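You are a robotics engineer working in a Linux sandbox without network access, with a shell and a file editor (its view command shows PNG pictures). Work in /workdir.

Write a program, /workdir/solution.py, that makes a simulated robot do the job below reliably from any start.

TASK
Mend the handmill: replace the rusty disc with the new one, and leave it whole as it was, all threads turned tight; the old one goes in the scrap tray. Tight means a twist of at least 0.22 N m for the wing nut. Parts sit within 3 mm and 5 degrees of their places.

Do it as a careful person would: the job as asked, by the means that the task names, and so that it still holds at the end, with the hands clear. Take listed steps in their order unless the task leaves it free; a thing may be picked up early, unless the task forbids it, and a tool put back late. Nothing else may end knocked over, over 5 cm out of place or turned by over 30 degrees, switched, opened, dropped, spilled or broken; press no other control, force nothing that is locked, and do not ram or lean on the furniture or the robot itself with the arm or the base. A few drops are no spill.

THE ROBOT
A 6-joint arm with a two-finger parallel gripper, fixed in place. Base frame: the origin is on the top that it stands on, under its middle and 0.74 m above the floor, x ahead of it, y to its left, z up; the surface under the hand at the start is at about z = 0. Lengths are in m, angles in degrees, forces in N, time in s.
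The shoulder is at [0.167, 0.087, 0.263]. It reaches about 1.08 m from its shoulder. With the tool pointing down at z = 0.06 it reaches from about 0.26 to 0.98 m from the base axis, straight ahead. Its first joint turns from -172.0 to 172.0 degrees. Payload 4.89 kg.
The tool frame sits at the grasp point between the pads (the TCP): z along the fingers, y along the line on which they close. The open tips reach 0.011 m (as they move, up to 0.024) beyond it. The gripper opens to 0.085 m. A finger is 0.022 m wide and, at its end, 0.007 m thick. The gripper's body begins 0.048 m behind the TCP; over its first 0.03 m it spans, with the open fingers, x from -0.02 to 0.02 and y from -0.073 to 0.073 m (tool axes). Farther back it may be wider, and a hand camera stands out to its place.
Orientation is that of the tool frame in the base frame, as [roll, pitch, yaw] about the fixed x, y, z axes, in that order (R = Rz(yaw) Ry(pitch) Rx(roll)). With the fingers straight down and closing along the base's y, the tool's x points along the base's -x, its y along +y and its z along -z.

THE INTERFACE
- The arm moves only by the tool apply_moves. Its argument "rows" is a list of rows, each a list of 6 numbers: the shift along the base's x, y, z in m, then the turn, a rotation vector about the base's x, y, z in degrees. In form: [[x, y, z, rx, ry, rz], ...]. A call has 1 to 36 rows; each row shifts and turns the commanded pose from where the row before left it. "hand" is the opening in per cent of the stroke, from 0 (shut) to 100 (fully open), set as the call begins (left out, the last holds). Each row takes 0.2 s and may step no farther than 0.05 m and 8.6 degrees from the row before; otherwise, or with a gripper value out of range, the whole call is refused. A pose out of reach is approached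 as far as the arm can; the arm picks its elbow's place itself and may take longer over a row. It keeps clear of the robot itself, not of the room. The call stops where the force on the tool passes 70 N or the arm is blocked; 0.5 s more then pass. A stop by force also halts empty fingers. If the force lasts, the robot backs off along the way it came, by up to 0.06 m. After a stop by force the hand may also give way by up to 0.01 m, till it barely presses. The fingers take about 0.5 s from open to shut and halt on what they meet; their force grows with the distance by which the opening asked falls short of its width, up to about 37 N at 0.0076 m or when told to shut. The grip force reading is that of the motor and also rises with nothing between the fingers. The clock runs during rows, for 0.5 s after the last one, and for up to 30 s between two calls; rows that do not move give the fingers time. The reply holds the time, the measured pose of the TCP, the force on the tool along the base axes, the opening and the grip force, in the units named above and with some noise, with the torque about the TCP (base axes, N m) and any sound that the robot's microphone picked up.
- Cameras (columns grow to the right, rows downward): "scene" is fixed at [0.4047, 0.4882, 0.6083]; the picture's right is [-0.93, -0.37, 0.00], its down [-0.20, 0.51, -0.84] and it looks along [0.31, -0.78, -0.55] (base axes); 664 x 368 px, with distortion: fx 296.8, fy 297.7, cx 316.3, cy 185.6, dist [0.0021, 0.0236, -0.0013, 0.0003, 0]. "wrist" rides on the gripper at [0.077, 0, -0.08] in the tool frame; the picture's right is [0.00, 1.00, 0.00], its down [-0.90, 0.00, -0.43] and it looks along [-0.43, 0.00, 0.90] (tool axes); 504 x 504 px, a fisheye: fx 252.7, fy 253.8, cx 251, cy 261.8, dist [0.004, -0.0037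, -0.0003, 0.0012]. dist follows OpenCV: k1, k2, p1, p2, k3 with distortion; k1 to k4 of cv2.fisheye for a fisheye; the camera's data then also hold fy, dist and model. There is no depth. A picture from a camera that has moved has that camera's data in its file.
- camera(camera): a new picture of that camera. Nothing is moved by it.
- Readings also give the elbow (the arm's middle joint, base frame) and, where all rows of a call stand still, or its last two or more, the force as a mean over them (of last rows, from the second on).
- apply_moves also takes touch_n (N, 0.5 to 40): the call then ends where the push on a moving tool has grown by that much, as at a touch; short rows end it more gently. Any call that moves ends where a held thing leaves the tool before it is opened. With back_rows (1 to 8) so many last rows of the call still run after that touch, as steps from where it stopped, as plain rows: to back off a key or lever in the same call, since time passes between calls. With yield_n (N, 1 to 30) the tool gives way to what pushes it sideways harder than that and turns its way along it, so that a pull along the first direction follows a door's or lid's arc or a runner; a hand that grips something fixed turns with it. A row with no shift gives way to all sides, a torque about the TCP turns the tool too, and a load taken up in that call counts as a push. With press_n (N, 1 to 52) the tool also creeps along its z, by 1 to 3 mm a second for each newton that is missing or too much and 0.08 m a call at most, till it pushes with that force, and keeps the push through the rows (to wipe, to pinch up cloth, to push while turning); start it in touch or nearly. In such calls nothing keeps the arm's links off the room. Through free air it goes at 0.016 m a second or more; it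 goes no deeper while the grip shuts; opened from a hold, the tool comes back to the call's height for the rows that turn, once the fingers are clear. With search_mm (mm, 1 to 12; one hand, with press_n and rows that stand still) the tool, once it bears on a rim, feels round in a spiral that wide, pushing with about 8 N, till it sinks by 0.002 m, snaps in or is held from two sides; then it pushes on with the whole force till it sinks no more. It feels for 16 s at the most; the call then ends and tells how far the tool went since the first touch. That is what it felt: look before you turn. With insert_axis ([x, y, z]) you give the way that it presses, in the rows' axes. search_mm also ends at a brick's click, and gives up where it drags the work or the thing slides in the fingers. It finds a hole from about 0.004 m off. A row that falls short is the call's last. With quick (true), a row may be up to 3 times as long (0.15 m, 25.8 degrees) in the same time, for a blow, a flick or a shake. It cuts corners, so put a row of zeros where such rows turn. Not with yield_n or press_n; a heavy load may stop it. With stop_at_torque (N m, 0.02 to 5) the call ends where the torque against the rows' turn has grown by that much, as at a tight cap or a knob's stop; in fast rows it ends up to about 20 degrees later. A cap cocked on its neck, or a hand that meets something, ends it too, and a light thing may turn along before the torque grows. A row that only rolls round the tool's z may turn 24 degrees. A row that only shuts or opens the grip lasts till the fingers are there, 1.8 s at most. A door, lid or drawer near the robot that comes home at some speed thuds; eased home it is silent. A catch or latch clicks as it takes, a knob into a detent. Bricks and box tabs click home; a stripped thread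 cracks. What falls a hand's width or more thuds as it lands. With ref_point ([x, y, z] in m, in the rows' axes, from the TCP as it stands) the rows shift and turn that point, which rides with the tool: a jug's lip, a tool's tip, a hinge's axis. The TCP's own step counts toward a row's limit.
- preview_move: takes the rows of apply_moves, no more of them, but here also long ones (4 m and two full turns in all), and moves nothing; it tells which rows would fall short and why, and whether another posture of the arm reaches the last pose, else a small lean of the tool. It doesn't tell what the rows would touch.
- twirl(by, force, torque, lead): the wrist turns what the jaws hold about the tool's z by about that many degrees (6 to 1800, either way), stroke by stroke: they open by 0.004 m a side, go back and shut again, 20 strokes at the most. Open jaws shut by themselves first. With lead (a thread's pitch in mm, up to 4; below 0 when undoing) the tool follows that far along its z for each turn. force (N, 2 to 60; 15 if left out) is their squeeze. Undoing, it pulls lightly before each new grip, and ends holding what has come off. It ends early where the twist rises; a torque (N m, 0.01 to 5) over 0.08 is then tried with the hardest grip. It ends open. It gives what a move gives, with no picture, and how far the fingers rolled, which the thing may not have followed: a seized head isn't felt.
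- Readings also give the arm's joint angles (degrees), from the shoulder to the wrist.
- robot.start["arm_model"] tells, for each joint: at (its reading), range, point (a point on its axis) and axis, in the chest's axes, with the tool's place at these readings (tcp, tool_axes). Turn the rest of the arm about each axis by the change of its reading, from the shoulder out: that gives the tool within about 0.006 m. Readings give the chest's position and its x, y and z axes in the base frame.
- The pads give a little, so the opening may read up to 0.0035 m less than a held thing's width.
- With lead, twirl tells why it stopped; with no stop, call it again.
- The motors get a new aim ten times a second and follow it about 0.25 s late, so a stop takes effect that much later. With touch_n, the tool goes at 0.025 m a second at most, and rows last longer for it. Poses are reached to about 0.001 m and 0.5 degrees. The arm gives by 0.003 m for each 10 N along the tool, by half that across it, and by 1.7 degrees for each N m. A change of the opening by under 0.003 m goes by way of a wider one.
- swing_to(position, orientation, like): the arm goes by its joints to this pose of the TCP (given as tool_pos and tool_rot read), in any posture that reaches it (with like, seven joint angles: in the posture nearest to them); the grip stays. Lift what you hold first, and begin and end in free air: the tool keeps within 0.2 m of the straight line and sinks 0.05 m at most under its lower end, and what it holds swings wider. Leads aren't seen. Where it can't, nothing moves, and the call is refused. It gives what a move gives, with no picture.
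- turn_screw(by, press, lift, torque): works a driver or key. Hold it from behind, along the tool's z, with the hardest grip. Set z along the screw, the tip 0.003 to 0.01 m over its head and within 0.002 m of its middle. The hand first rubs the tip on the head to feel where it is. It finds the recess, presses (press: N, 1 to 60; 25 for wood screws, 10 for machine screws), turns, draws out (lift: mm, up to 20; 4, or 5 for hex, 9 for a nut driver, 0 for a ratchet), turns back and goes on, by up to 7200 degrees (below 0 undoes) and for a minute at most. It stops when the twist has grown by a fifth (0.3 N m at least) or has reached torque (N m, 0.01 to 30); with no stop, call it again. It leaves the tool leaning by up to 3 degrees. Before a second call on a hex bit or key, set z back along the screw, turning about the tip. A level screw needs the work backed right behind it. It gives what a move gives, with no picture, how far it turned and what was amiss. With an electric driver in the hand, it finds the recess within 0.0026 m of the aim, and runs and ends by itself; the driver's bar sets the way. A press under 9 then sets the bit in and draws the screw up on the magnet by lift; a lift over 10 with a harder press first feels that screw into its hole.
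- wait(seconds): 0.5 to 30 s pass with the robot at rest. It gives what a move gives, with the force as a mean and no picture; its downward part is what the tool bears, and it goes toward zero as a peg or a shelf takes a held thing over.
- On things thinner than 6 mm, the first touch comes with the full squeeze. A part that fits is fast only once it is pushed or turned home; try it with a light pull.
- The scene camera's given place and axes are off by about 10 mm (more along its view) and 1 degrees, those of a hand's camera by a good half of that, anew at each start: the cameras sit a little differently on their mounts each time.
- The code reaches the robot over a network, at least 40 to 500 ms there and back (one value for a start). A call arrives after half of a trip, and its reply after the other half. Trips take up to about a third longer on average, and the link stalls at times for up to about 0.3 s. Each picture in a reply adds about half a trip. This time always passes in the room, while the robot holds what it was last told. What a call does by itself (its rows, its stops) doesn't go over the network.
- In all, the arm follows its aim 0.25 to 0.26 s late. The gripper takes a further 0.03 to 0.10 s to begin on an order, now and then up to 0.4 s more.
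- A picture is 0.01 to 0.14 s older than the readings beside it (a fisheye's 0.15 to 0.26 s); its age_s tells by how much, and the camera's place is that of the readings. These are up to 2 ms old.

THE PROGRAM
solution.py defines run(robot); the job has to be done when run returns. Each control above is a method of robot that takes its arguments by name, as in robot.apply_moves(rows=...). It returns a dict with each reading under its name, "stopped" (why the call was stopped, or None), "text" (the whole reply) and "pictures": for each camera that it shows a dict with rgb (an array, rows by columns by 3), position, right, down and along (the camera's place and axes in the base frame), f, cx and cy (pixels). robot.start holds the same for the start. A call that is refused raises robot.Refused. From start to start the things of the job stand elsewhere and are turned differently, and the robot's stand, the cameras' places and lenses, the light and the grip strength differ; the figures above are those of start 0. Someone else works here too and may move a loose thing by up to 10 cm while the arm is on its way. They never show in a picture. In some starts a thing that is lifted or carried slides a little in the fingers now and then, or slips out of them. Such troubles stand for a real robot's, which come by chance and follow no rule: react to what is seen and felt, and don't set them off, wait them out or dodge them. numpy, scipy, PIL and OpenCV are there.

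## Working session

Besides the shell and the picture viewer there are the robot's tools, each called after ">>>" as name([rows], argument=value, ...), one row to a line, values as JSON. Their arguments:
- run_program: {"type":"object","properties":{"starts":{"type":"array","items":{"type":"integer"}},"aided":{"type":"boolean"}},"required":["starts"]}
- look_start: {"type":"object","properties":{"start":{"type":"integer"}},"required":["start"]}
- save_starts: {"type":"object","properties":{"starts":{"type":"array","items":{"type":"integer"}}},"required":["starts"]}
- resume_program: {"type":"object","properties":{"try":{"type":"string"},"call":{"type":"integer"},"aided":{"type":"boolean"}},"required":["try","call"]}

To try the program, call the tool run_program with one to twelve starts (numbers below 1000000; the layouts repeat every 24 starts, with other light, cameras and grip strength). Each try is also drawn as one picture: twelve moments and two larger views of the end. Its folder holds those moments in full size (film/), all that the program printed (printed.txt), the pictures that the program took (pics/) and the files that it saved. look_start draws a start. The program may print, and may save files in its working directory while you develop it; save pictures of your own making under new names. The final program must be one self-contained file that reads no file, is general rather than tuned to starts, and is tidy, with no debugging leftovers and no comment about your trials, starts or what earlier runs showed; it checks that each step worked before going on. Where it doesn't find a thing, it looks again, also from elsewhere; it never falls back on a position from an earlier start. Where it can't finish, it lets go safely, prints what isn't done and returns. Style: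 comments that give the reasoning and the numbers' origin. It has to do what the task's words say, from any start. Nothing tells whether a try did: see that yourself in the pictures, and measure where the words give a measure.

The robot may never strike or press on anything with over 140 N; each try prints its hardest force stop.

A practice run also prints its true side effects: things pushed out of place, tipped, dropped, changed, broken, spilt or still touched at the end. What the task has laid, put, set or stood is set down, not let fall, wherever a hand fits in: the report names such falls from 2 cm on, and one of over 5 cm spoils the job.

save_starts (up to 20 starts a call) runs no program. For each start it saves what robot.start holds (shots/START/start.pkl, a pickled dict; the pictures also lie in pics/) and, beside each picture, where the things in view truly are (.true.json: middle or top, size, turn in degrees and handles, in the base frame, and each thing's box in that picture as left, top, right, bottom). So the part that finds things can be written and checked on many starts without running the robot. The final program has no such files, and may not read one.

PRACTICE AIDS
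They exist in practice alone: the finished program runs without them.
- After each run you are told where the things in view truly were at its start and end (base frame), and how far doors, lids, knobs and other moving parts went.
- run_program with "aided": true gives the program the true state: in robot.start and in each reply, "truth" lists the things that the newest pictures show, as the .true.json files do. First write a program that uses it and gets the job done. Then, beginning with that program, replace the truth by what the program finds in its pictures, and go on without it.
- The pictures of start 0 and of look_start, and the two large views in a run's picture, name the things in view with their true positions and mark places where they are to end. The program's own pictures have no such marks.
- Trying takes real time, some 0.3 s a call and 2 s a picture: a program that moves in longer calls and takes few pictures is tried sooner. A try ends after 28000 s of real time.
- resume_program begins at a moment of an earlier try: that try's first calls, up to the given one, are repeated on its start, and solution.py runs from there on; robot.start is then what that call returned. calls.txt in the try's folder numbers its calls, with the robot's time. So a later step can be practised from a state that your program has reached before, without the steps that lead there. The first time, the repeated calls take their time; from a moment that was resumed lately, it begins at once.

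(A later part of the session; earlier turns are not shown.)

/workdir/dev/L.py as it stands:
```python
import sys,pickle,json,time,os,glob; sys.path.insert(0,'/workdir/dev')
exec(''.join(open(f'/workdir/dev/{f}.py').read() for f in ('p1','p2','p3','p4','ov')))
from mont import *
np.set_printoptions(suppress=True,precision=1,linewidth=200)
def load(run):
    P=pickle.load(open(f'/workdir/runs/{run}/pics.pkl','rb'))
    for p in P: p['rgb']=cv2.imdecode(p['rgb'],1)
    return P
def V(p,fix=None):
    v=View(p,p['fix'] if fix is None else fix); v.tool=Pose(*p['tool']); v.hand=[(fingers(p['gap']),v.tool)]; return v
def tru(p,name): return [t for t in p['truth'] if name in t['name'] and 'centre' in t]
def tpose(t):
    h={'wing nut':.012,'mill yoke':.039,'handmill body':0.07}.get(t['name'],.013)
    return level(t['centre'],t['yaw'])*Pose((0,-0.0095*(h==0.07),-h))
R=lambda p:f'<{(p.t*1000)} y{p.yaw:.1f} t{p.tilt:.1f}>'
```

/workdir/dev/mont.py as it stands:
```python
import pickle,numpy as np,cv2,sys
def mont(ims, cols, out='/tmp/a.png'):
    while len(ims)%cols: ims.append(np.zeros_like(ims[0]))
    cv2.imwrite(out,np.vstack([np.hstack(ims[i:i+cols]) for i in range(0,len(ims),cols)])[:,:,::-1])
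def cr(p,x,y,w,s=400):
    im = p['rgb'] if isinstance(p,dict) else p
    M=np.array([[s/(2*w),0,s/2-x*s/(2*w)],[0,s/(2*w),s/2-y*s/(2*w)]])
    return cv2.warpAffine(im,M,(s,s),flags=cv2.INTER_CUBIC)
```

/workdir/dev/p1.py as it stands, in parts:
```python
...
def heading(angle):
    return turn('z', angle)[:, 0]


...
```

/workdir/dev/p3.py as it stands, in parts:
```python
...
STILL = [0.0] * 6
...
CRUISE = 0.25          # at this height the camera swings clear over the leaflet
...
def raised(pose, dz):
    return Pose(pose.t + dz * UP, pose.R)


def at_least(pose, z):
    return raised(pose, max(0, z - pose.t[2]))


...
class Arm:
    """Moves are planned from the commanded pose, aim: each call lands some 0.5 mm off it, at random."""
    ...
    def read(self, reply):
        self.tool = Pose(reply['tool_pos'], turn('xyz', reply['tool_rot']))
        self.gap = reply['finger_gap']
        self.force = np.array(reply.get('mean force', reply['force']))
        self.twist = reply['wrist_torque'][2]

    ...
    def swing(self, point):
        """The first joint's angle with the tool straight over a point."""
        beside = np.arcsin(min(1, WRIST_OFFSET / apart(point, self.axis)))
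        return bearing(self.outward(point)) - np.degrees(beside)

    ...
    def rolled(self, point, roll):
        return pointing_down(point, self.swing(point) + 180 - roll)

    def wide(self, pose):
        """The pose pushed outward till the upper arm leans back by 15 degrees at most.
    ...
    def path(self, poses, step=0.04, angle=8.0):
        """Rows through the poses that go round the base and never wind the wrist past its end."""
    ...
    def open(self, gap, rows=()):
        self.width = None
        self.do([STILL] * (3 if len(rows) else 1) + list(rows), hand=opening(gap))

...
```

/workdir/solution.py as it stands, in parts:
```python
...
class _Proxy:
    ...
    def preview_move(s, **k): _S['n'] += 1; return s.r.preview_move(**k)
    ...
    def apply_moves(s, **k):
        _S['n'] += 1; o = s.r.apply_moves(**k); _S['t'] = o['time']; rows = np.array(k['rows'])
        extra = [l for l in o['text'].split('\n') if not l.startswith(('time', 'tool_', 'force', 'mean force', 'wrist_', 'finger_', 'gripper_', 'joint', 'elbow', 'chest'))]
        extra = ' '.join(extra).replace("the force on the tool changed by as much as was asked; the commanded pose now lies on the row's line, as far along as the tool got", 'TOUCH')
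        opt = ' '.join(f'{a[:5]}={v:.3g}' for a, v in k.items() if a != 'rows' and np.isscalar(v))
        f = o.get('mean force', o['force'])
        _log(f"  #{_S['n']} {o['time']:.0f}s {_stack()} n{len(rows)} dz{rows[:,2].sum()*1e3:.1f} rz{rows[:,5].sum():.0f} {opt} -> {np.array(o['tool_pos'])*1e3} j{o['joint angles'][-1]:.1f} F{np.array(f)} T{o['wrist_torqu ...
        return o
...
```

```bash
cd /workdir && tail -22 runs/016_start3/log.txt | cut -c1-420; echo; tail -18 runs/016_start10/log.txt | cut -c1-420
```

```text
  #260 485s locate_mill.look_at.travel n4 dz0.2 rz0  -> [ 331.2 -339.1  219.9] j-81.3 F[-0.6 -0.6  0. ] T[0.0, -0.02, -0.01] g23.4/0 
    fit <265.1 -311.7 0.0 y-92.2 t0.0> 0.52
485s locate_mill: <265.1 -311.7 0.0 y-92.2 t0.0> err [-0.4 -1.1  0. ] -0.2
  #262 488s locate.look_at.travel n10 dz-18.6 rz-27  -> [ 145.5 -443.8  199.3] j-82.0 F[-0.2 -0.4  0.7] T[0.02, -0.03, -0.01] g23.4/0 
  #264 490s locate.look_at.travel n4 dz0.5 rz-0  -> [ 125.2 -522.   202.1] j-83.3 F[-0.2 -1.1  0.9] T[0.0, 0.03, 0.0] g23.4/0 
490s make_out: <77.8 -469.8 -2.4 y59.9 t0.0> 0.94
490s locate: wing nut <77.8 -469.8 -2.4 y59.9 t0.0> err [-0.2 -0.8 -2.4] yaw -0.1 truetilt 0
  #267 492s take.travel n7 dz-148.5 rz-16 hand=70.6 -> [  78.2 -469.2   53.1] j-74.4 F[0.  0.2 0.5] T[-0.02, 0.0, -0.02] g60.8/0 
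  #268 494s take.feel_down n7 dz-30.0 rz0 touch=5 -> [  78.  -470.9   23.1] j-74.4 F[0.7 0.1 0.9] T[-0.01, 0.02, -0.02] g60.8/0 
  #269 496s take.grip n3 dz0.0 rz0 hand=35.3 -> [  78.1 -470.7   23.5] j-74.4 F[0.2 0.2 1.7] T[0.0, -0.02, -0.02] g29.7/0 
  #270 497s take.open n1 dz0.0 rz0 hand=70.6 -> [  78.2 -470.7   23.2] j-74.0 F[0.1 0.2 0.2] T[-0.03, -0.01, 0.01] g59.8/0 
  #271 498s take n3 dz40.0 rz0  -> [  78.8 -469.6   63. ] j-74.0 F[ 0.4 -0.7  0.2] T[0.0, 0.01, 0.0] g59.8/0 
498s take: wing nut False
  #272 500s locate.look_at.travel n7 dz138.3 rz16  -> [ 146.5 -447.5  202.7] j-81.6 F[-0.1  0.1  0.5] T[-0.01, 0.01, -0.01] g59.8/0 
  #274 502s locate.look_at.travel n4 dz-0.3 rz0  -> [ 126.9 -524.5  202.1] j-82.8 F[-0.2  0.1 -0.1] T[0.0, -0.02, 0.02] g59.8/0 
502s make_out: <-15.6 -464.8 -2.5 y61.1 t0.0> 0.95
  #276 504s locate.look_at.travel n6 dz-70.2 rz19  -> [  47.3 -500.   132.5] j-111.2 F[0.2 0.  0.2] T[-0.01, 0.0, 0.02] g59.8/0 
  #278 506s locate.look_at.travel n8 dz-0.3 rz0  -> [  41.2 -431.1  194.1] j-114.8 F[-0.2  0.6 -0.2] T[-0.02, 0.06, 0.01] g59.8/0 out of reach, approached as far as the arm can: row 5 (row 5: the arm would meet the robot's body; short by 0.01 m and 0.0 degrees)
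  #279 507s locate.look_at.travel n5 dz-62.7 rz0  -> [  41.2 -431.4  194. ] j-114.8 F[ 0.3 -0.1 -0.3] T[-0.03, 0.04, 0.01] g59.8/0 out of reach, approached as far as the arm can: row 2 (row 2: the arm would meet the robot's body; short by 0.011 m and 0.0 degrees)
  #280 508s locate.look_at.travel n5 dz-62.6 rz0  -> [  41.2 -431.4  194.1] j-114.8 F[-0.3  0.7 -0.4] T[-0.01, 0.01, 0.02] g59.8/0 out of reach, approached as far as the arm can: row 2 (row 2: the arm would meet the robot's body; short by 0.011 m and 0.0 degrees)
508s locate RAISED Stuck the arm cannot get to where it has to go
508s move RAISED Stuck the arm cannot get to where it has to go

329s locate_mill: <366.7 -282.6 0.0 y-158.5 t0.0> err [0.2 0.5 0. ] 0.5
  #157 331s take.travel n6 dz-70.1 rz23 hand=58.8 -> [ 367.2 -283.2  150.1] j7.5 F[0.5 0.1 0.8] T[0.0, 0.0, -0.01] g49.5/0 
  #158 333s take.feel_down n7 dz-30.0 rz0 touch=5 -> [ 367.  -282.8  120.3] j7.6 F[-0.7  0.2  0.4] T[0.0, -0.01, 0.02] g49.5/0 
  #159 334s take.grip n3 dz0.0 rz0 hand=23.5 -> [ 366.9 -282.8  120.4] j7.6 F[-0.7  0.4  0.8] T[0.06, -0.09, 0.0] g31.9/30 
  #160 336s take n4 dz30.0 rz0  -> [ 367.  -282.6  150.2] j7.6 F[-0.7 -0.6 -4. ] T[-0.02, -0.04, -0.01] g31.9/31 
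336s take: rusty disc True
  #161 339s scrap.locate_tray.look_at.travel n13 dz100.0 rz-37  -> [ 108.3 -360.9  249.6] j1.2 F[ 0.   0.8 -3.3] T[0.02, -0.01, 0.0] g31.9/30 
339s locate_tray:  
  #164 342s scrap.set_down.travel n9 dz-189.5 rz-30  -> [ 114.9 -282.1   61.2] j28.4 F[-0.2 -0.6 -3.1] T[-0.02, -0.01, 0.04] g31.9/31 
  #165 344s scrap.set_down.feel_down n12 dz-45.0 rz0 touch=3 -> [ 114.9 -281.9   38. ] j28.4 F[ 0.4  0.  -3.8] T[-0.01, 0.02, 0.0] g31.9/31 stopped in row 8: TOUCH
  #166 345s scrap.set_down.open n1 dz0.0 rz0 hand=56.5 -> [ 114.9 -282.    38.1] j28.4 F[-0.2  0.  -0.2] T[0.0, 0.03, 0.02] g48.3/0 
  #167 346s scrap.set_down n3 dz45.0 rz0  -> [ 115.  -282.4   83.5] j28.4 F[ 0.1  0.9 -0.2] T[-0.06, 0.01, 0.04] g48.3/0 
  #168 348s scrap.locate.look_at.travel n8 dz120.5 rz-32  -> [  90.5 -313.5  198.9] j42.6 F[ 0.6  0.1 -0.7] T[0.0, -0.03, 0.02] g48.3/0 out of reach, approached as far as the arm can: row 6 (row 6: the arm would meet the robot's body; short by 0.015 m and 6.0 degrees)
  #169 349s scrap.locate.look_at.travel n3 dz4.6 rz-14  -> [  90.5 -313.4  199. ] j42.6 F[0.4 0.2 0. ] T[-0.01, 0.02, 0.0] g48.3/0 out of reach, approached as far as the arm can: row 1 (row 1: the arm would meet the robot's body; short by 0.017 m and 7.0 degrees)
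  #170 350s scrap.locate.look_at.travel n3 dz4.5 rz-14  -> [  90.5 -313.4  199. ] j42.6 F[-0.8  0.8 -0.9] T[-0.01, 0.02, -0.01] g48.3/0 out of reach, approached as far as the arm can: row 1 (row 1: the arm would meet the robot's body; short by 0.017 m and 7.0 degrees)
350s locate RAISED Stuck the arm cannot get to where it has to go
350s scrap RAISED Stuck the arm cannot get to where it has to go
350s move RAISED Stuck the arm cannot get to where it has to go
```

```bash
cd /workdir && awk '/640s sits_well/,/759s screw_on/' runs/016_start1/log.txt | cut -c1-300 | awk 'NR<12 || NR>36'; echo; awk '/43s roll_range/,/153s unscrew/' runs/016_start1/log.txt | cut -c1-200 | head -12; python3 - <<'E'
exec(open('/workdir/dev/L.py').read())
for run in ('016_start1','016_start0'):
    P=load(run)
    for p in (P[3],P[-1]):
        print(run,[(t['name'],t['centre'],t['yaw']) for t in p['truth'] if 'centre' in t and ('nut' in t['name'] or 'body' in t['name'] or 'new' in t['name'] or 'rusty' in t['name'])])
E
```

```text
640s sits_well: wing nut True <-0.3 -0.5 -1.6 y0.0 t3.1> 0.71 held:err [ 0.3 -0.2  1.3] yaw -0.2 truetilt 0
  #335 642s screw_on.weigh n3 dz0.0 rz0  -> [ 451.9 -132.8  183.5] j-170.5 F[ 0.2 -0.1 -0.4] T[-0.04, 0.0, -0.01] g41.4/40 
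  #336 644s screw_on.feel_down n10 dz-28.0 rz0 touch=3 -> [ 452.2 -133.5  166.2] j-170.5 F[-0.7 -0.8 -0.8] T[-0.01, 0.02, 0.0] g41.4/41 stopped in row 8: TOUCH
  #337 649s screw_on n3 dz0.0 rz0 press=8 searc=3 -> [ 451.7 -133.6  162.5] j-170.1 F[-0.7  0.4  6.8] T[-0.02, 0.02, 0.0] g41.4/41 the tool went since the first touch: [-0.0002, 0.0001, 0.0] stopped in row 3: it sank and bears again, or is held from two sides; the commanded pose is now the measured 
  #338 654s screw_on n23 dz0.0 rz-340 press=5 stop_=0.15 -> [ 451.6 -133.4  161.2] j169.8 F[0.8 2.1 3.5] T[0.02, 0.02, 0.03] g41.4/40 
  #339 656s screw_on.weigh n3 dz0.0 rz0  -> [ 451.6 -133.4  161.2] j169.8 F[2.  2.4 2.6] T[-0.03, 0.06, 0.02] g41.4/41 
  #340 657s screw_on n4 dz4.0 rz0  -> [ 451.6 -133.4  161.3] j169.8 F[ 1.6 -0.8 -8.6] T[-0.06, -0.02, -0.06] g41.4/41 
  #341 661s screw_on.regrip.open n12 dz-4.9 rz180 hand=65.9 -> [ 451.8 -132.7  158.9] j-10.2 F[-0.3  0.4 -0.2] T[0.01, 0.0, 0.02] g56.4/0 
  #342 662s screw_on.regrip.grip n3 dz0.0 rz0 hand=35.3 -> [ 451.6 -133.1  159.2] j-9.7 F[-0.9 -1.5  1.2] T[-0.03, 0.03, 0.0] g41.5/41 
  #343 665s screw_on n10 dz0.0 rz-180 stop_=0.12 -> [ 450.4 -132.6  158.6] j169.9 F[-5.2 -1.2  0.9] T[-0.03, -0.04, 0.04] g41.5/41 
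  #344 668s screw_on.regrip.open n12 dz-0.6 rz180 hand=65.9 -> [ 450.9 -132.8  158.4] j-10.7 F[-0.1 -0.9  0.4] T[-0.01, 0.01, 0.0] g56.5/0 
  #370 741s screw_on n32 dz0.0 rz-180 stop_=0.12 -> [ 450.3 -132.7  152.9] j170.0 F[-2.7  2.1  0.9] T[-0.02, -0.03, 0.04] g41.7/40 
  #371 744s screw_on.regrip.open n12 dz-0.6 rz180 hand=65.9 -> [ 450.7 -132.7  152.8] j-10.2 F[-0.6  0.3 -0.2] T[0.0, 0.0, -0.01] g56.5/0 
  #372 745s screw_on.regrip.grip n3 dz0.0 rz0 hand=35.3 -> [ 450.6 -132.9  153.1] j-10.2 F[-0.5 -1.   0.8] T[-0.03, -0.02, 0.02] g41.5/40 
  #373 747s screw_on n32 dz0.0 rz-180 stop_=0.12 -> [ 450.6 -132.9  153. ] j18.3 F[-0.3 -0.1 -0.8] T[-0.03, -0.06, -0.09] g41.5/41 stopped in row 6: the torque grew by the amount asked; the commanded pose is now the measured one
  #374 748s screw_on n2 dz0.0 rz-2  -> [ 450.6 -132.9  153. ] j19.9 F[-0.1  0.5  0. ] T[0.2, -0.25, 0.01] g41.5/41 
  #375 749s screw_on n2 dz0.0 rz-2  -> [ 450.6 -132.9  153. ] j21.7 F[-2.5 -1.   2.4] T[0.1, -0.04, 0.02] g41.5/41 
  #376 750s screw_on n2 dz0.0 rz-2  -> [ 450.6 -133.   152.9] j23.7 F[ 1.7 -0.1  0.6] T[0.11, -0.12, 0.12] g41.5/41 
  #377 751s screw_on n2 dz0.0 rz-2  -> [ 450.7 -133.   152.9] j25.6 F[-1.3 -1.1  2.2] T[0.09, 0.04, 0.11] g41.5/41 
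  #378 752s screw_on n2 dz0.0 rz-2  -> [ 450.7 -133.   152.9] j27.2 F[-0.8  0.8  1.4] T[0.04, -0.21, 0.15] g41.5/41 
  #379 753s screw_on n2 dz0.0 rz-2  -> [ 450.7 -133.   152.9] j29.0 F[ 2.  -1.3 -0.1] T[-0.13, 0.25, 0.31] g41.5/40 
  #380 754s screw_on n2 dz0.0 rz-2  -> [ 450.7 -133.   152.8] j31.0 F[-0.7  0.   0.6] T[0.03, 0.16, 0.18] g41.5/40 
  #381 755s screw_on n2 dz0.0 rz-2  -> [ 450.7 -133.   152.8] j32.7 F[ 1.2 -0.8  0.2] T[-0.13, 0.31, 0.3] g41.5/40 
  #382 756s screw_on n2 dz0.0 rz-2  -> [ 450.7 -133.   152.8] j34.6 F[ 2.3 -1.5 -0.5] T[-0.14, 0.23, 0.35] g41.5/41 
  #383 757s screw_on n2 dz0.0 rz-2  -> [ 450.7 -133.   152.8] j36.4 F[-0.2  0.1  0.3] T[0.0, 0.13, 0.42] g41.5/41 
  #384 758s screw_on.open n1 dz0.0 rz0 hand=65.9 -> [ 450.7 -133.   152.7] j37.0 F[-0.2  0.2  0.3] T[0.01, 0.01, 0.0] g56.3/0 
  #385 759s screw_on n3 dz40.0 rz0  -> [ 449.7 -133.2  192.9] j36.9 F[-0.1  0.  -0.3] T[0.0, 0.02, -0.02] g56.3/0 

43s roll_range:  (-170, 170, 0)
  #28 46s unscrew.weigh n3 dz0.0 rz0  -> [404.8 -55.4 223.1] j81.5 F[-0.1  0.2  0.1] T[-0.01, -0.01, 0.01] g85.2/0 
  #29 49s unscrew.regrip.travel n12 dz-41.0 rz-53 hand=68.2 -> [423.4  -9.  183.1] j143.1 F[ 0.7 -0.4  0. ] T[0.03, -0.01, 0.0] g57.9/0 
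  #30 51s unscrew.regrip.feel_down n7 dz-30.0 rz0 touch=5 -> [422.   -9.  153.4] j143.0 F[-0.7 -0.2 -0.7] T[-0.03, -0.02, 0.03] g57.9/0 
  #31 53s unscrew.regrip.grip n3 dz0.0 rz0 hand=35.3 -> [422.4  -9.6 154. ] j143.0 F[ 0.4 -1.6  1.4] T[0.0, -0.01, 0.0] g41.8/41 
  #32 56s unscrew n12 dz2.5 rz180  -> [420.8  -9.9 154.3] j-37.3 F[-7.9 -6.5 -4. ] T[-0.16, 0.13, -0.01] g41.8/41 
  #33 59s unscrew.regrip.open n12 dz-1.8 rz-179 hand=65.9 -> [421.4  -9.4 155.1] j142.8 F[0.2 0.7 0.1] T[-0.02, 0.02, 0.05] g56.1/0 
  #34 61s unscrew.regrip.grip n3 dz0.0 rz0 hand=35.3 -> [421.3  -9.6 155.2] j142.2 F[-0.2 -0.7  1.1] T[-0.03, 0.0, -0.06] g41.5/41 
  #35 64s unscrew n12 dz2.5 rz180  -> [421.6  -9.4 155.8] j-37.9 F[ 1.8 -6.2 -5.4] T[0.15, 0.03, -0.03] g41.5/41 
  #36 67s unscrew.regrip.open n12 dz-1.9 rz-180 hand=65.9 -> [421.6  -9.5 155.4] j142.6 F[-0.5  0.5 -0.5] T[0.02, 0.01, -0.03] g56.4/0 
  #37 68s unscrew.regrip.grip n3 dz0.0 rz0 hand=35.3 -> [421.6  -9.5 155.7] j142.5 F[ 0.  -0.1  0.8] T[0.01, -0.01, -0.03] g41.8/41 
  #38 71s unscrew n12 dz2.5 rz180  -> [421.2  -9.5 156.3] j-37.5 F[ 0.7 -0.2 -2.6] T[-0.06, -0.13, -0.02] g41.8/41 
016_start1 [('handmill body', [0.446, -0.07, 0.07], -76.0), ('new disc', [0.297, 0.171, 0.023], 9.0), ('wing nut', [0.421, -0.01, 0.14], -76.0), ('wing nut', [0.451, -0.134, 0.14], -76.0), ('rusty disc', [0.436, -0.072, 0.099], -76.0)]
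016_start1 [('handmill body', [0.445, -0.068, 0.07], -76.0), ('new disc', [0.435, -0.071, 0.099], 13.0), ('wing nut', [0.419, -0.009, 0.14], -150.0), ('wing nut', [0.451, -0.133, 0.14], 16.0), ('rusty disc', [0.625, -0.293, 0.017], -90.0)]
016_start0 [('handmill body', [0.326, -0.073, 0.07], -172.0), ('new disc', [0.732, 0.078, 0.023], 100.0), ('wing nut', [0.388, -0.054, 0.14], -172.0), ('wing nut', [0.261, -0.073, 0.14], -172.0), ('rusty disc', [0.325, -0.064, 0.099], -172.0)]
016_start0 [('handmill body', [0.325, -0.072, 0.07], -172.0), ('new disc', [0.323, -0.061, 0.099], 98.0), ('wing nut', [0.387, -0.052, 0.14], -6.0), ('wing nut', [0.26, -0.071, 0.146], -163.0), ('rusty disc', [0.111, -0.298, 0.017], 45.0)]
```

```bash
cd /workdir && grep -v '^  #' runs/016_start0/log.txt | grep -v '^    fit' | cut -c1-170 | tail -42; cat runs/016_start1/calls.txt | head -5; cat runs/016_start1/printed.txt
```

```text
402s free_place: [422. 216.   0.]
412s park: yoke True
412s move: yoke 
418s locate_mill: <323.5 -62.2 0.0 y-172.1 t0.0> err [-0.2  0.4 -0. ] -0.1
426s take: rusty disc True
430s locate_tray:  
449s make_out: <108.9 -299.4 9.0 y0.0 t0.0> 0.87
449s locate: rusty disc <108.9 -299.4 9.0 y0.0 t0.0> err [-2.1 -1.4  5. ] yaw 0.0 truetilt 0
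449s scrap: rusty disc True
449s move: rusty disc 
455s locate_mill: <324.5 -62.3 0.0 y-172.3 t0.0> err [ 0.8  0.3 -0. ] -0.3
460s make_out: <732.3 78.5 9.7 y10.8 t0.0> 1.00
460s locate: new disc <732.3 78.5 9.7 y10.8 t0.0> err [ 0.3  0.5 -0.3] yaw 0.8 truetilt 0
468s take: new disc True
474s sits_well: new disc True <-0.4 0.2 0.5 y0.0 t0.4> 0.97 held:err [ 0.5  0.6 -0.3] yaw 0.6 truetilt 0
497s fit_part: new disc True
497s move: new disc 
500s locate_mill: <324.0 -62.2 0.0 y-172.1 t0.0> err [ 0.3  0.4 -0. ] -0.1
505s make_out: <421.9 216.7 -0.3 y59.6 t0.0> 0.79
505s locate: yoke <421.9 216.7 -0.3 y59.6 t0.0> err [-0.1  0.7 -0.3] yaw -0.4 truetilt 0
514s take: yoke True
519s sits_well: yoke True <-0.1 -0.6 -0.1 y-0.0 t0.7> 0.74 held:err [-0.5  0.8 -0.2] yaw 0.0 truetilt 0
531s fit_part: yoke True
531s move: yoke 
534s locate_mill: <324.0 -62.0 0.0 y-171.9 t0.0> err [ 0.3  0.6 -0. ] 0.1
539s make_out: <592.0 152.1 9.4 y161.3 t0.0> 0.00
539s make_out: <551.5 41.6 9.8 y22.8 t0.0> 0.83
539s locate: wing nut <551.5 41.6 9.8 y22.8 t0.0> err [-0.5  0.6 -0.2] yaw -0.2 truetilt 0
548s take: wing nut True
548s roll_range:  (-170, 170, 0)
552s sits_well: wing nut True <-0.0 0.4 -1.5 y-0.0 t2.2> 0.79 held:err [-1.2  0.1 -0.6] yaw 0.2 truetilt 1
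676s screw_on: wing nut True
676s move: wing nut 
679s locate_mill: <325.3 -61.5 0.0 y-171.8 t0.0> err [ 1.7  1.1 -0. ] 0.2
685s make_out: <592.5 152.1 9.5 y159.6 t0.0> 0.79
685s locate: wing nut <592.5 152.1 9.5 y159.6 t0.0> err [ 0.5  0.1 -0.5] yaw -0.4 truetilt 0
696s take: wing nut True
696s roll_range:  (-167, -43, np.float64(0.006))
715s sits_well: wing nut True <-0.2 0.9 0.5 y0.0 t1.0> 0.75 held:err [-0.6 -1.  -1.3] yaw 0.1 truetilt 2
1245s screw_on: wing nut True
1245s move: wing nut 
1249s locate_mill: <323.8 -61.0 0.0 y-171.6 t0.0> err [ 0.1  1.6 -0. ] 0.4
1 0.7 s apply_moves
2 4.4 s apply_moves
3 4.5 s camera
4 7.7 s apply_moves
5 7.8 s camera
t 761.7 calls 389
```

```bash
cd /workdir && awk '/715s sits_well/,/1245s screw_on/' runs/016_start0/log.txt | cut -c1-250 | sed 's/screw_on/so/' | awk 'NR<42 || NR>150' | head -70;  awk '/552s sits_well/,/676s screw_on/' runs/016_start0/log.txt | cut -c1-200 | tail -18
```

```text
715s sits_well: wing nut True <-0.2 0.9 0.5 y0.0 t1.0> 0.75 held:err [-0.6 -1.  -1.3] yaw 0.1 truetilt 2
  #421 717s so.weigh n3 dz0.0 rz0  -> [260.3 -69.8 184.2] j-167.5 F[-0.  -0.  -0.1] T[0.01, 0.01, -0.02] g41.9/37 
  #422 719s so.feel_down n10 dz-28.0 rz0 touch=3 -> [261.7 -70.6 164.6] j-167.2 F[-0.1  1.   3.9] T[0.03, 0.01, 0.03] g41.9/37 stopped in row 9: TOUCH
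  #423 730s so n3 dz0.0 rz0 press=8 searc=3 -> [260.1 -71.7 161.4] j-168.0 F[-0.1  2.   1.9] T[-0.03, 0.0, -0.02] g41.9/37 out of reach, approached as far as the arm can: row 1, 3 (row 1: the arm would meet the robot's body; short by 0.0 m and 
  #424 731s so n9 dz0.0 rz-124 press=5 stop_=0.15 -> [260.2 -71.3 160.3] j-165.2 F[ 1.9  2.2 -0.2] T[-0.04, 0.06, -0.01] g41.9/37 out of reach, approached as far as the arm can: row 1 (row 1: the arm would meet the robot's body; short by 0.0 m 
  #425 732s so.weigh n3 dz0.0 rz0  -> [260.2 -71.3 160.3] j-165.2 F[1.6 2.2 0.2] T[0.02, 0.05, 0.0] g41.9/37 
  #426 734s so n4 dz4.0 rz0  -> [259.5 -71.4 164.5] j-165.5 F[ 0.8  0.1 -1.5] T[0.01, -0.03, -0.02] g41.9/37 
  #427 736s so.regrip.open n5 dz-3.2 rz-1 hand=65.9 -> [261.5 -70.9 162.4] j-164.4 F[-0.1 -0.5 -0.8] T[-0.01, -0.01, -0.01] g56.3/0 
  #428 737s so.regrip.grip n3 dz0.0 rz0 hand=35.3 -> [260.6 -71.3 162.6] j-164.5 F[-3.  -0.7  0.9] T[-0.05, 0.03, 0.02] g41.5/37 
  #429 739s so n6 dz0.0 rz-90 stop_=0.12 -> [259.6 -71.1 162.3] j-74.0 F[-9.5  1.2  1.9] T[-0.08, -0.01, 0.0] g41.5/37 
  #430 742s so.regrip.open n8 dz12.2 rz91 hand=65.9 -> [260.1 -71.2 174.9] j-165.8 F[ 0.6 -0.2 -0.5] T[0.04, 0.02, 0.0] g56.4/0 
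  #431 744s so.regrip.grip n3 dz0.0 rz0 hand=0 -> [260.1 -71.3 174.8] j-165.8 F[-0.1  0.1  0.1] T[-0.04, -0.02, -0.03] g4.5/35 
  #432 746s so n6 dz0.0 rz-90 stop_=0.12 -> [259.7 -71.1 174.5] j-75.7 F[-1.3  2.6  0.6] T[0.06, 0.04, 0.05] g4.5/35 
  #433 749s so.regrip.open n8 dz-12.8 rz89 hand=65.9 -> [259.1 -71.  163.4] j-165.8 F[0.1 0.  0.4] T[0.02, 0.03, -0.03] g56.2/0 
  #434 750s so.regrip.grip n3 dz0.0 rz0 hand=35.3 -> [260.1 -71.  163.8] j-165.5 F[2.5 0.7 0.7] T[0.0, -0.06, 0.02] g41.7/37 
  #435 752s so n6 dz0.0 rz-90 stop_=0.12 -> [259.9 -70.9 163.5] j-75.6 F[4.9 1.9 0.1] T[0.0, 0.01, 0.01] g41.7/37 
  #436 755s so.regrip.open n8 dz12.2 rz90 hand=65.9 -> [260.1 -70.9 175.6] j-165.4 F[ 0.3 -0.1 -0.2] T[0.02, -0.03, -0.03] g56.2/0 
  #437 757s so.regrip.grip n3 dz0.0 rz0 hand=0 -> [260.  -70.9 175.6] j-165.3 F[-0.2 -0.2  0.1] T[-0.01, -0.01, 0.04] g4.7/35 
  #438 759s so n6 dz0.0 rz-90 stop_=0.12 -> [260.  -70.8 175.3] j-74.9 F[0.1 0.6 0.1] T[0.04, 0.02, -0.02] g4.7/34 
  #439 761s so.regrip.open n8 dz-12.8 rz90 hand=65.9 -> [259.9 -70.6 163.1] j-99.9 F[-0.8  0.   0.3] T[-0.04, -0.02, 0.0] g56.3/0 out of reach, approached as far as the arm can: row 6 (row 6: the arm would meet the robot's body; short by 0.0 m 
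  #440 763s so.regrip.grip n3 dz0.0 rz0 hand=35.3 -> [259.8 -70.6 163.1] j-99.8 F[-0.  -0.   0.2] T[-0.01, 0.0, -0.01] g30.4/0 
  #441 764s so n3 dz0.0 rz0 stop_=0.12 -> [259.8 -70.6 163.1] j-99.8 F[ 0.  -0.2 -0. ] T[0.01, -0.02, -0.01] g30.4/0 
  #442 766s so.regrip.open n7 dz-3.3 rz65 hand=65.9 -> [259.8 -70.6 163.1] j-99.8 F[-0.4 -0.1  0.3] T[0.03, 0.0, 0.01] g56.3/0 out of reach, approached as far as the arm can: row 4 (row 4: the arm would meet the robot's body; short by 0.003 m a
  #443 767s so.regrip.grip n3 dz0.0 rz0 hand=35.3 -> [259.8 -70.6 163.1] j-99.8 F[ 0.1 -0.1  0.1] T[0.0, 0.01, 0.02] g30.3/0 
  #444 769s so n3 dz0.0 rz0 stop_=0.12 -> [259.8 -70.6 163.1] j-99.8 F[ 0.1  0.1 -0.2] T[-0.01, -0.01, 0.0] g30.3/0 
  #445 770s so.regrip.open n7 dz-3.3 rz65 hand=65.9 -> [259.8 -70.6 163.1] j-99.8 F[ 0.3 -0.1  0.4] T[-0.03, 0.01, 0.03] g56.3/0 out of reach, approached as far as the arm can: row 4 (row 4: the arm would meet the robot's body; short by 0.003 m
  #446 772s so.regrip.grip n3 dz0.0 rz0 hand=35.3 -> [259.8 -70.6 163.1] j-99.8 F[ 0.1 -0.2 -0.1] T[-0.02, 0.02, -0.02] g30.4/0 
  #447 773s so n3 dz0.0 rz0 stop_=0.12 -> [259.8 -70.6 163.1] j-99.8 F[-0. -0. -0.] T[-0.01, 0.01, 0.02] g30.4/0 
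  #448 775s so.regrip.open n7 dz-3.3 rz65 hand=65.9 -> [259.8 -70.6 163.1] j-99.8 F[-0.3 -0.7  1.5] T[0.03, -0.03, 0.01] g56.5/0 out of reach, approached as far as the arm can: row 4 (row 4: the arm would meet the robot's body; short by 0.003 m
  #449 776s so.regrip.grip n3 dz0.0 rz0 hand=35.3 -> [259.8 -70.6 163.1] j-99.8 F[-0.1 -0.1  0.2] T[0.0, 0.0, 0.01] g30.6/0 
  #450 778s so n3 dz0.0 rz0 stop_=0.12 -> [259.8 -70.6 163.1] j-99.8 F[ 0.2  0.1 -0.2] T[-0.01, 0.01, 0.02] g30.6/0 
  #451 780s so.regrip.open n7 dz-3.3 rz65 hand=65.9 -> [259.8 -70.6 163.1] j-99.8 F[ 0.1 -0.2  0. ] T[0.0, 0.01, 0.02] g56.4/0 out of reach, approached as far as the arm can: row 4 (row 4: the arm would meet the robot's body; short by 0.003 m a
  #452 782s so.regrip.grip n3 dz0.0 rz0 hand=35.3 -> [259.8 -70.6 163.1] j-99.8 F[-0.2  0.1 -0. ] T[0.02, -0.02, -0.01] g30.5/0 
  #453 783s so n3 dz0.0 rz0 stop_=0.12 -> [259.8 -70.6 163.1] j-99.8 F[-0.2 -0.1  0.2] T[-0.02, 0.0, 0.01] g30.5/0 
  #454 784s so.regrip.open n7 dz-3.3 rz65 hand=65.9 -> [259.8 -70.6 163.1] j-99.8 F[-0.8  0.1  0.7] T[0.03, -0.01, 0.02] g56.4/0 out of reach, approached as far as the arm can: row 4 (row 4: the arm would meet the robot's body; short by 0.003 m
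  #455 786s so.regrip.grip n3 dz0.0 rz0 hand=35.3 -> [259.8 -70.6 163.1] j-99.8 F[-0.1 -0.1 -0.1] T[-0.01, 0.01, 0.02] g30.4/0 
  #456 787s so n3 dz0.0 rz0 stop_=0.12 -> [259.8 -70.6 163.1] j-99.8 F[ 0.1 -0.2  0. ] T[0.0, 0.01, 0.03] g30.4/0 
  #457 789s so.regrip.open n7 dz-3.3 rz65 hand=65.9 -> [259.8 -70.6 163.1] j-99.8 F[ 0.6 -0.5  0.3] T[-0.04, 0.02, 0.0] g56.3/0 out of reach, approached as far as the arm can: row 4 (row 4: the arm would meet the robot's body; short by 0.004 m 
  #458 791s so.regrip.grip n3 dz0.0 rz0 hand=35.3 -> [259.8 -70.6 163.1] j-99.8 F[ 0.1 -0.   0.1] T[-0.01, -0.01, -0.01] g30.4/0 
  #459 792s so n3 dz0.0 rz0 stop_=0.12 -> [259.8 -70.6 163.1] j-99.8 F[0.1 0.1 0. ] T[0.02, -0.02, 0.0] g30.4/0 
  #460 794s so.regrip.open n7 dz-3.3 rz65 hand=65.9 -> [259.8 -70.6 163.1] j-99.8 F[ 0.  -0.7  0.8] T[0.02, 0.03, 0.04] g56.4/0 out of reach, approached as far as the arm can: row 4 (row 4: the arm would meet the robot's body; short by 0.003 m 
  #570 964s so n3 dz0.0 rz0 stop_=0.12 -> [259.8 -70.6 163.1] j-99.8 F[-0.1 -0.1 -0.1] T[-0.03, -0.01, -0.03] g30.2/0 
  #571 966s so.regrip.open n7 dz-3.3 rz65 hand=65.9 -> [259.8 -70.6 163.1] j-99.8 F[0.7 0.2 0.3] T[-0.01, 0.01, 0.01] g56.0/0 out of reach, approached as far as the arm can: row 4 (row 4: the arm would meet the robot's body; short by 0.003 m an
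  #572 968s so.regrip.grip n3 dz0.0 rz0 hand=35.3 -> [259.8 -70.6 163.1] j-99.8 F[ 0.1  0.  -0.1] T[0.05, -0.02, 0.01] g30.1/0 
  #573 969s so n3 dz0.0 rz0 stop_=0.12 -> [259.8 -70.6 163.1] j-99.8 F[ 0.   0.1 -0. ] T[-0.05, 0.04, 0.03] g30.1/0 
  #574 971s so.regrip.open n7 dz-3.3 rz65 hand=65.9 -> [259.8 -70.6 163.1] j-99.8 F[ 0.8 -0.2  0.1] T[-0.01, -0.01, -0.01] g56.2/0 out of reach, approached as far as the arm can: row 4 (row 4: the arm would meet the robot's body; short by 0.003
  #575 972s so.regrip.grip n3 dz0.0 rz0 hand=35.3 -> [259.8 -70.6 163.1] j-99.8 F[-0.3 -0.  -0.1] T[0.0, 0.03, -0.01] g30.1/0 
  #576 974s so n3 dz0.0 rz0 stop_=0.12 -> [259.8 -70.6 163.1] j-99.8 F[ 0.   0.  -0.1] T[-0.01, 0.02, 0.03] g30.1/0 
  #577 975s so.regrip.open n7 dz-3.3 rz65 hand=65.9 -> [259.8 -70.6 163.1] j-99.8 F[ 0.  -0.6  0.9] T[-0.03, 0.03, 0.0] g55.8/0 out of reach, approached as far as the arm can: row 4 (row 4: the arm would meet the robot's body; short by 0.004 m 
  #578 977s so.regrip.grip n3 dz0.0 rz0 hand=35.3 -> [259.8 -70.6 163.1] j-99.8 F[ 0.  -0.2  0.1] T[-0.01, -0.03, 0.0] g30.1/0 
  #579 978s so n3 dz0.0 rz0 stop_=0.12 -> [259.8 -70.6 163.1] j-99.8 F[0.  0.1 0.2] T[0.0, -0.02, 0.01] g30.1/0 
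  #580 980s so.regrip.open n7 dz-3.3 rz65 hand=65.9 -> [259.8 -70.6 163.1] j-99.8 F[-0.1  0.4 -0.5] T[0.01, 0.01, -0.04] g56.5/0 out of reach, approached as far as the arm can: row 4 (row 4: the arm would meet the robot's body; short by 0.003 m
  #581 982s so.regrip.grip n3 dz0.0 rz0 hand=35.3 -> [259.8 -70.6 163.1] j-99.8 F[-0.  -0.1  0. ] T[-0.02, -0.01, 0.05] g30.1/0 
  #582 983s so n3 dz0.0 rz0 stop_=0.12 -> [259.8 -70.6 163.1] j-99.8 F[0.1 0.2 0. ] T[0.01, -0.01, -0.03] g30.1/0 
  #583 985s so.regrip.open n7 dz-3.3 rz65 hand=65.9 -> [259.8 -70.6 163.1] j-99.8 F[0.4 0.8 0.1] T[-0.01, 0.02, -0.01] g56.0/0 out of reach, approached as far as the arm can: row 4 (row 4: the arm would meet the robot's body; short by 0.003 m a
  #584 986s so.regrip.grip n3 dz0.0 rz0 hand=35.3 -> [259.8 -70.6 163.1] j-99.8 F[0.1 0.2 0.2] T[-0.02, -0.01, 0.03] g30.0/0 
  #585 988s so n3 dz0.0 rz0 stop_=0.12 -> [259.8 -70.6 163.1] j-99.8 F[-0.2 -0.   0. ] T[0.0, 0.0, 0.0] g30.0/0 
  #586 989s so.regrip.open n7 dz-3.3 rz65 hand=65.9 -> [259.8 -70.6 163.1] j-99.8 F[-0.1  0.7  0.5] T[0.01, 0.01, -0.02] g56.1/0 out of reach, approached as far as the arm can: row 4 (row 4: the arm would meet the robot's body; short by 0.003 m
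  #587 991s so.regrip.grip n3 dz0.0 rz0 hand=35.3 -> [259.8 -70.6 163.1] j-99.8 F[-0.1 -0.1 -0.1] T[0.0, -0.04, -0.01] g30.0/0 
  #588 992s so n3 dz0.0 rz0 stop_=0.12 -> [259.8 -70.6 163.1] j-99.8 F[0.1 0.1 0.2] T[-0.01, -0.02, 0.0] g30.0/0 
  #589 994s so.regrip.open n7 dz-3.3 rz65 hand=65.9 -> [259.8 -70.6 163.1] j-99.8 F[0.5 0.5 0. ] T[-0.04, 0.02, -0.03] g56.2/0 out of reach, approached as far as the arm can: row 4 (row 4: the arm would meet the robot's body; short by 0.004 m a
  #590 996s so.regrip.grip n3 dz0.0 rz0 hand=35.3 -> [259.8 -70.6 163.1] j-99.8 F[0.1 0.1 0. ] T[0.0, 0.03, -0.02] g30.2/0 
  #591 997s so n3 dz0.0 rz0 stop_=0.12 -> [259.8 -70.6 163.1] j-99.8 F[-0.1 -0.1 -0.2] T[0.04, -0.02, -0.02] g30.2/0 
  #592 999s so.regrip.open n7 dz-3.3 rz65 hand=65.9 -> [259.8 -70.6 163.1] j-99.8 F[ 0.1 -0.1 -0.4] T[-0.02, 0.03, 0.01] g55.9/0 out of reach, approached as far as the arm can: row 4 (row 4: the arm would meet the robot's body; short by 0.003 m
  #593 1000s so.regrip.grip n3 dz0.0 rz0 hand=35.3 -> [259.8 -70.6 163.1] j-99.8 F[-0.   0.2  0.1] T[0.01, 0.0, 0.0] g29.9/0 
  #594 1002s so n3 dz0.0 rz0 stop_=0.12 -> [259.8 -70.6 163.1] j-99.8 F[ 0.1  0.1 -0. ] T[-0.01, -0.01, 0.0] g29.9/0 
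  #595 1004s so.regrip.open n7 dz-3.3 rz65 hand=65.9 -> [259.8 -70.6 163.1] j-99.8 F[-0.3  0.5 -0.4] T[0.04, 0.03, -0.01] g56.0/0 out of reach, approached as far as the arm can: row 4 (row 4: the arm would meet the robot's body; short by 0.003 
  #596 1005s so.regrip.grip n3 dz0.0 rz0 hand=35.3 -> [259.8 -70.6 163.1] j-99.8 F[-0.1 -0.  -0.1] T[0.0, 0.02, 0.03] g30.2/0 
  #597 1006s so n3 dz0.0 rz0 stop_=0.12 -> [259.8 -70.6 163.1] j-99.8 F[0.1 0.1 0.1] T[0.01, 0.0, 0.03] g30.2/0 
  #598 1008s so.regrip.open n7 dz-3.3 rz65 hand=65.9 -> [259.8 -70.6 163.1] j-99.8 F[-0.4  0.1  0.6] T[-0.06, -0.01, -0.01] g55.8/0 out of reach, approached as far as the arm can: row 4 (row 4: the arm would meet the robot's body; short by 0.00
  #345 646s screw_on.regrip.grip n3 dz0.0 rz0 hand=35.3 -> [387.6 -52.9 153.3] j-10.2 F[-0.2 -0.2  0.7] T[0.0, 0.04, 0.02] g41.8/37 
  #346 653s screw_on n32 dz0.0 rz-180 stop_=0.12 -> [386.3 -52.6 152.5] j169.8 F[-3.2  1.1  0.6] T[0.02, -0.07, 0.05] g41.8/37 
  #347 656s screw_on.regrip.open n12 dz-0.6 rz180 hand=65.9 -> [387.6 -52.1 152.6] j-10.3 F[ 0.5  0.1 -0.4] T[-0.01, 0.0, 0.0] g56.5/0 
  #348 658s screw_on.regrip.grip n3 dz0.0 rz0 hand=35.3 -> [387.4 -52.6 153. ] j-10.2 F[-1.1 -1.6  1.3] T[0.02, -0.02, 0.01] g41.4/37 
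  #349 661s screw_on n32 dz0.0 rz-180 stop_=0.12 -> [387.1 -52.6 153.1] j45.2 F[0.4 0.  1.2] T[0.04, -0.01, -0.08] g41.4/36 stopped in row 10: the torque grew by the amount asked; the commanded pose i
  #350 662s screw_on n2 dz0.0 rz-2  -> [387.1 -52.6 153.1] j46.7 F[-0.5  0.1 -0.2] T[0.01, 0.0, 0.12] g41.4/37 
  #351 663s screw_on n2 dz0.0 rz-2  -> [387.1 -52.6 153.1] j48.6 F[-1.4  0.9  4.5] T[0.03, -0.28, 0.02] g41.4/37 
  #352 664s screw_on n2 dz0.0 rz-2  -> [387.1 -52.6 153.1] j50.8 F[-2.3  1.3  4.6] T[0.04, -0.29, 0.0] g41.4/37 
  #353 666s screw_on n2 dz0.0 rz-2  -> [387.1 -52.6 153. ] j52.7 F[-1.4  0.2  1.6] T[-0.09, -0.09, 0.13] g41.4/36 
  #354 667s screw_on n2 dz0.0 rz-2  -> [387.1 -52.6 153. ] j54.4 F[ 3.6 -1.   0.6] T[-0.01, 0.34, 0.19] g41.4/37 
  #355 668s screw_on n2 dz0.0 rz-2  -> [387.1 -52.7 153. ] j56.4 F[-0.7 -0.7  2.7] T[0.11, 0.01, 0.07] g41.4/37 
  #356 669s screw_on n2 dz0.0 rz-2  -> [387.  -52.7 153. ] j58.2 F[ 2.9 -1.4  0.9] T[-0.02, 0.37, 0.22] g41.4/37 
  #357 670s screw_on n2 dz0.0 rz-2  -> [387.  -52.7 153. ] j59.9 F[ 2.1 -0.6 -0.3] T[-0.04, 0.34, 0.26] g41.4/36 
  #358 671s screw_on n2 dz0.0 rz-2  -> [387.  -52.8 152.9] j61.8 F[-2.8  0.   1.8] T[-0.1, -0.23, 0.19] g41.4/36 
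  #359 672s screw_on n2 dz0.0 rz-2  -> [387.  -52.8 152.9] j63.6 F[ 4.  -2.3  0.3] T[0.11, 0.36, 0.16] g41.4/37 
  #360 674s screw_on n2 dz0.0 rz-2  -> [387.  -52.9 152.9] j65.3 F[ 0.  -0.9  0.6] T[0.05, 0.33, 0.37] g41.8/37 
  #361 675s screw_on.open n1 dz0.0 rz0 hand=65.9 -> [387.  -52.9 152.9] j65.8 F[-0.1 -0.   0.2] T[-0.01, 0.0, 0.02] g56.5/0 
  #362 676s screw_on n3 dz40.0 rz0  -> [386.5 -53.4 191.9] j65.8 F[1.2 0.2 0.6] T[-0.04, -0.02, 0.0] g56.5/0 
```

```bash
cd /workdir && cat > /tmp/probe.py <<'E'
def run(robot):
    arm = Arm(robot); out=open('log.txt','w')
    P=lambda *a: print(*a,file=out,flush=True)
    P(robot.start['arm_model']); P(robot.start['text'])
    def pv(goal):
        way = [arm.wide(at_least(p, CRUISE)) for p in (arm.aim, goal)] + [raised(goal, 0.04), goal]
        return robot.preview_move(rows=np.array(arm.path(way, 0.3, 60)).tolist())
    for r,z,roll in ((.212,.153,-100),(.2,.153,-100),(.18,.153,100),(.212,.153,0),(.26,.03,90)):
        P(r,z,roll,pv(arm.rolled(np.r_[arm.axis,z]+r*heading(-19),roll)))
    for side in (-1,1):
      for r in (.32,.37,.43,.5,.65):
        for z in (.03,.13,.2,.33):
          res=[]
          for roll in (-115,0,115):
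            lo,hi=40,170
            while hi-lo>2:
                m=(lo+hi)/2
                if 'would fall short' in pv(arm.rolled(np.r_[arm.axis,z]+r*heading(side*m),roll)): hi=m
                else: lo=m
            res.append((round(side*lo),round(arm.swing(np.r_[arm.axis,z]+r*heading(side*lo)))))
          P(side,r,z,res)
    P(pv(arm.rolled(np.r_[arm.axis,.2]+.43*heading(-100),0)))
    o=robot.apply_moves(rows=[STILL]*4); P(o['text']); P(list(o))
    o=robot.wait(seconds=1); P(o['text'])
E
cat dev/p1.py dev/p2.py dev/p3.py /tmp/probe.py > solution.py
```

```text
(no output)
```

>>> run_program(starts=[0,3])

```text
start 0: the program ran to its end; ended at 205 s after 848 calls; force stops 0; side effects: none; picture: runs/017_start0/film.png
truly, at the start (base frame, m): handmill body middle [0.326, -0.073, 0.07], turned -172.0 degrees; new disc middle [0.732, 0.078, 0.023], turned 100.0 degrees; mill yoke middle [0.325, -0.064, 0.117], turned -172.0 degrees; wing nut middle [0.388, -0.054, 0.14], turned -172.0 degrees; wing nut middle [0.261, -0.073, 0.14], turned -172.0 degrees; rusty disc middle [0.325, -0.064, 0.099], turned -172.0 degrees; scrap tray top [0.109, -0.283, 0.004], turned -164.0 degrees; mill leaflet middle [0.314, -0.506, 0.133], turned -136.0 degrees
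truly, at the end (base frame, m): handmill body middle [0.326, -0.073, 0.07], turned -172.0 degrees; new disc middle [0.732, 0.078, 0.023], turned 100.0 degrees; mill yoke middle [0.325, -0.064, 0.117], turned -172.0 degrees; wing nut middle [0.388, -0.054, 0.14], turned -172.0 degrees; wing nut middle [0.261, -0.073, 0.14], turned -172.0 degrees; rusty disc middle [0.325, -0.064, 0.099], turned -172.0 degrees; scrap tray top [0.109, -0.283, 0.004], turned -164.0 degrees; mill leaflet middle [0.314, -0.506, 0.133], turned -136.0 degrees

start 3: the program ran to its end; ended at 123 s after 848 calls; force stops 0; side effects: none; picture: runs/017_start3/film.png
truly, at the start (base frame, m): handmill body middle [0.275, -0.312, 0.07], turned -92.0 degrees; new disc middle [0.403, -0.05, 0.023], turned -170.0 degrees; mill yoke middle [0.265, -0.312, 0.117], turned -92.0 degrees; wing nut middle [0.268, -0.248, 0.14], turned -92.0 degrees; wing nut middle [0.262, -0.376, 0.14], turned -92.0 degrees; rusty disc middle [0.265, -0.312, 0.099], turned -92.0 degrees; scrap tray top [0.219, -0.594, 0.004], turned -61.0 degrees; scrap tray middle [0.219, -0.594, 0.014], turned -61.0 degrees
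truly, at the end (base frame, m): handmill body middle [0.275, -0.312, 0.07], turned -92.0 degrees; new disc middle [0.403, -0.05, 0.023], turned -170.0 degrees; mill yoke middle [0.265, -0.312, 0.117], turned -92.0 degrees; wing nut middle [0.268, -0.248, 0.14], turned -92.0 degrees; wing nut middle [0.262, -0.376, 0.14], turned -92.0 degrees; rusty disc middle [0.265, -0.312, 0.099], turned -92.0 degrees; scrap tray top [0.219, -0.594, 0.004], turned -61.0 degrees; scrap tray middle [0.219, -0.594, 0.014], turned -61.0 degrees
```

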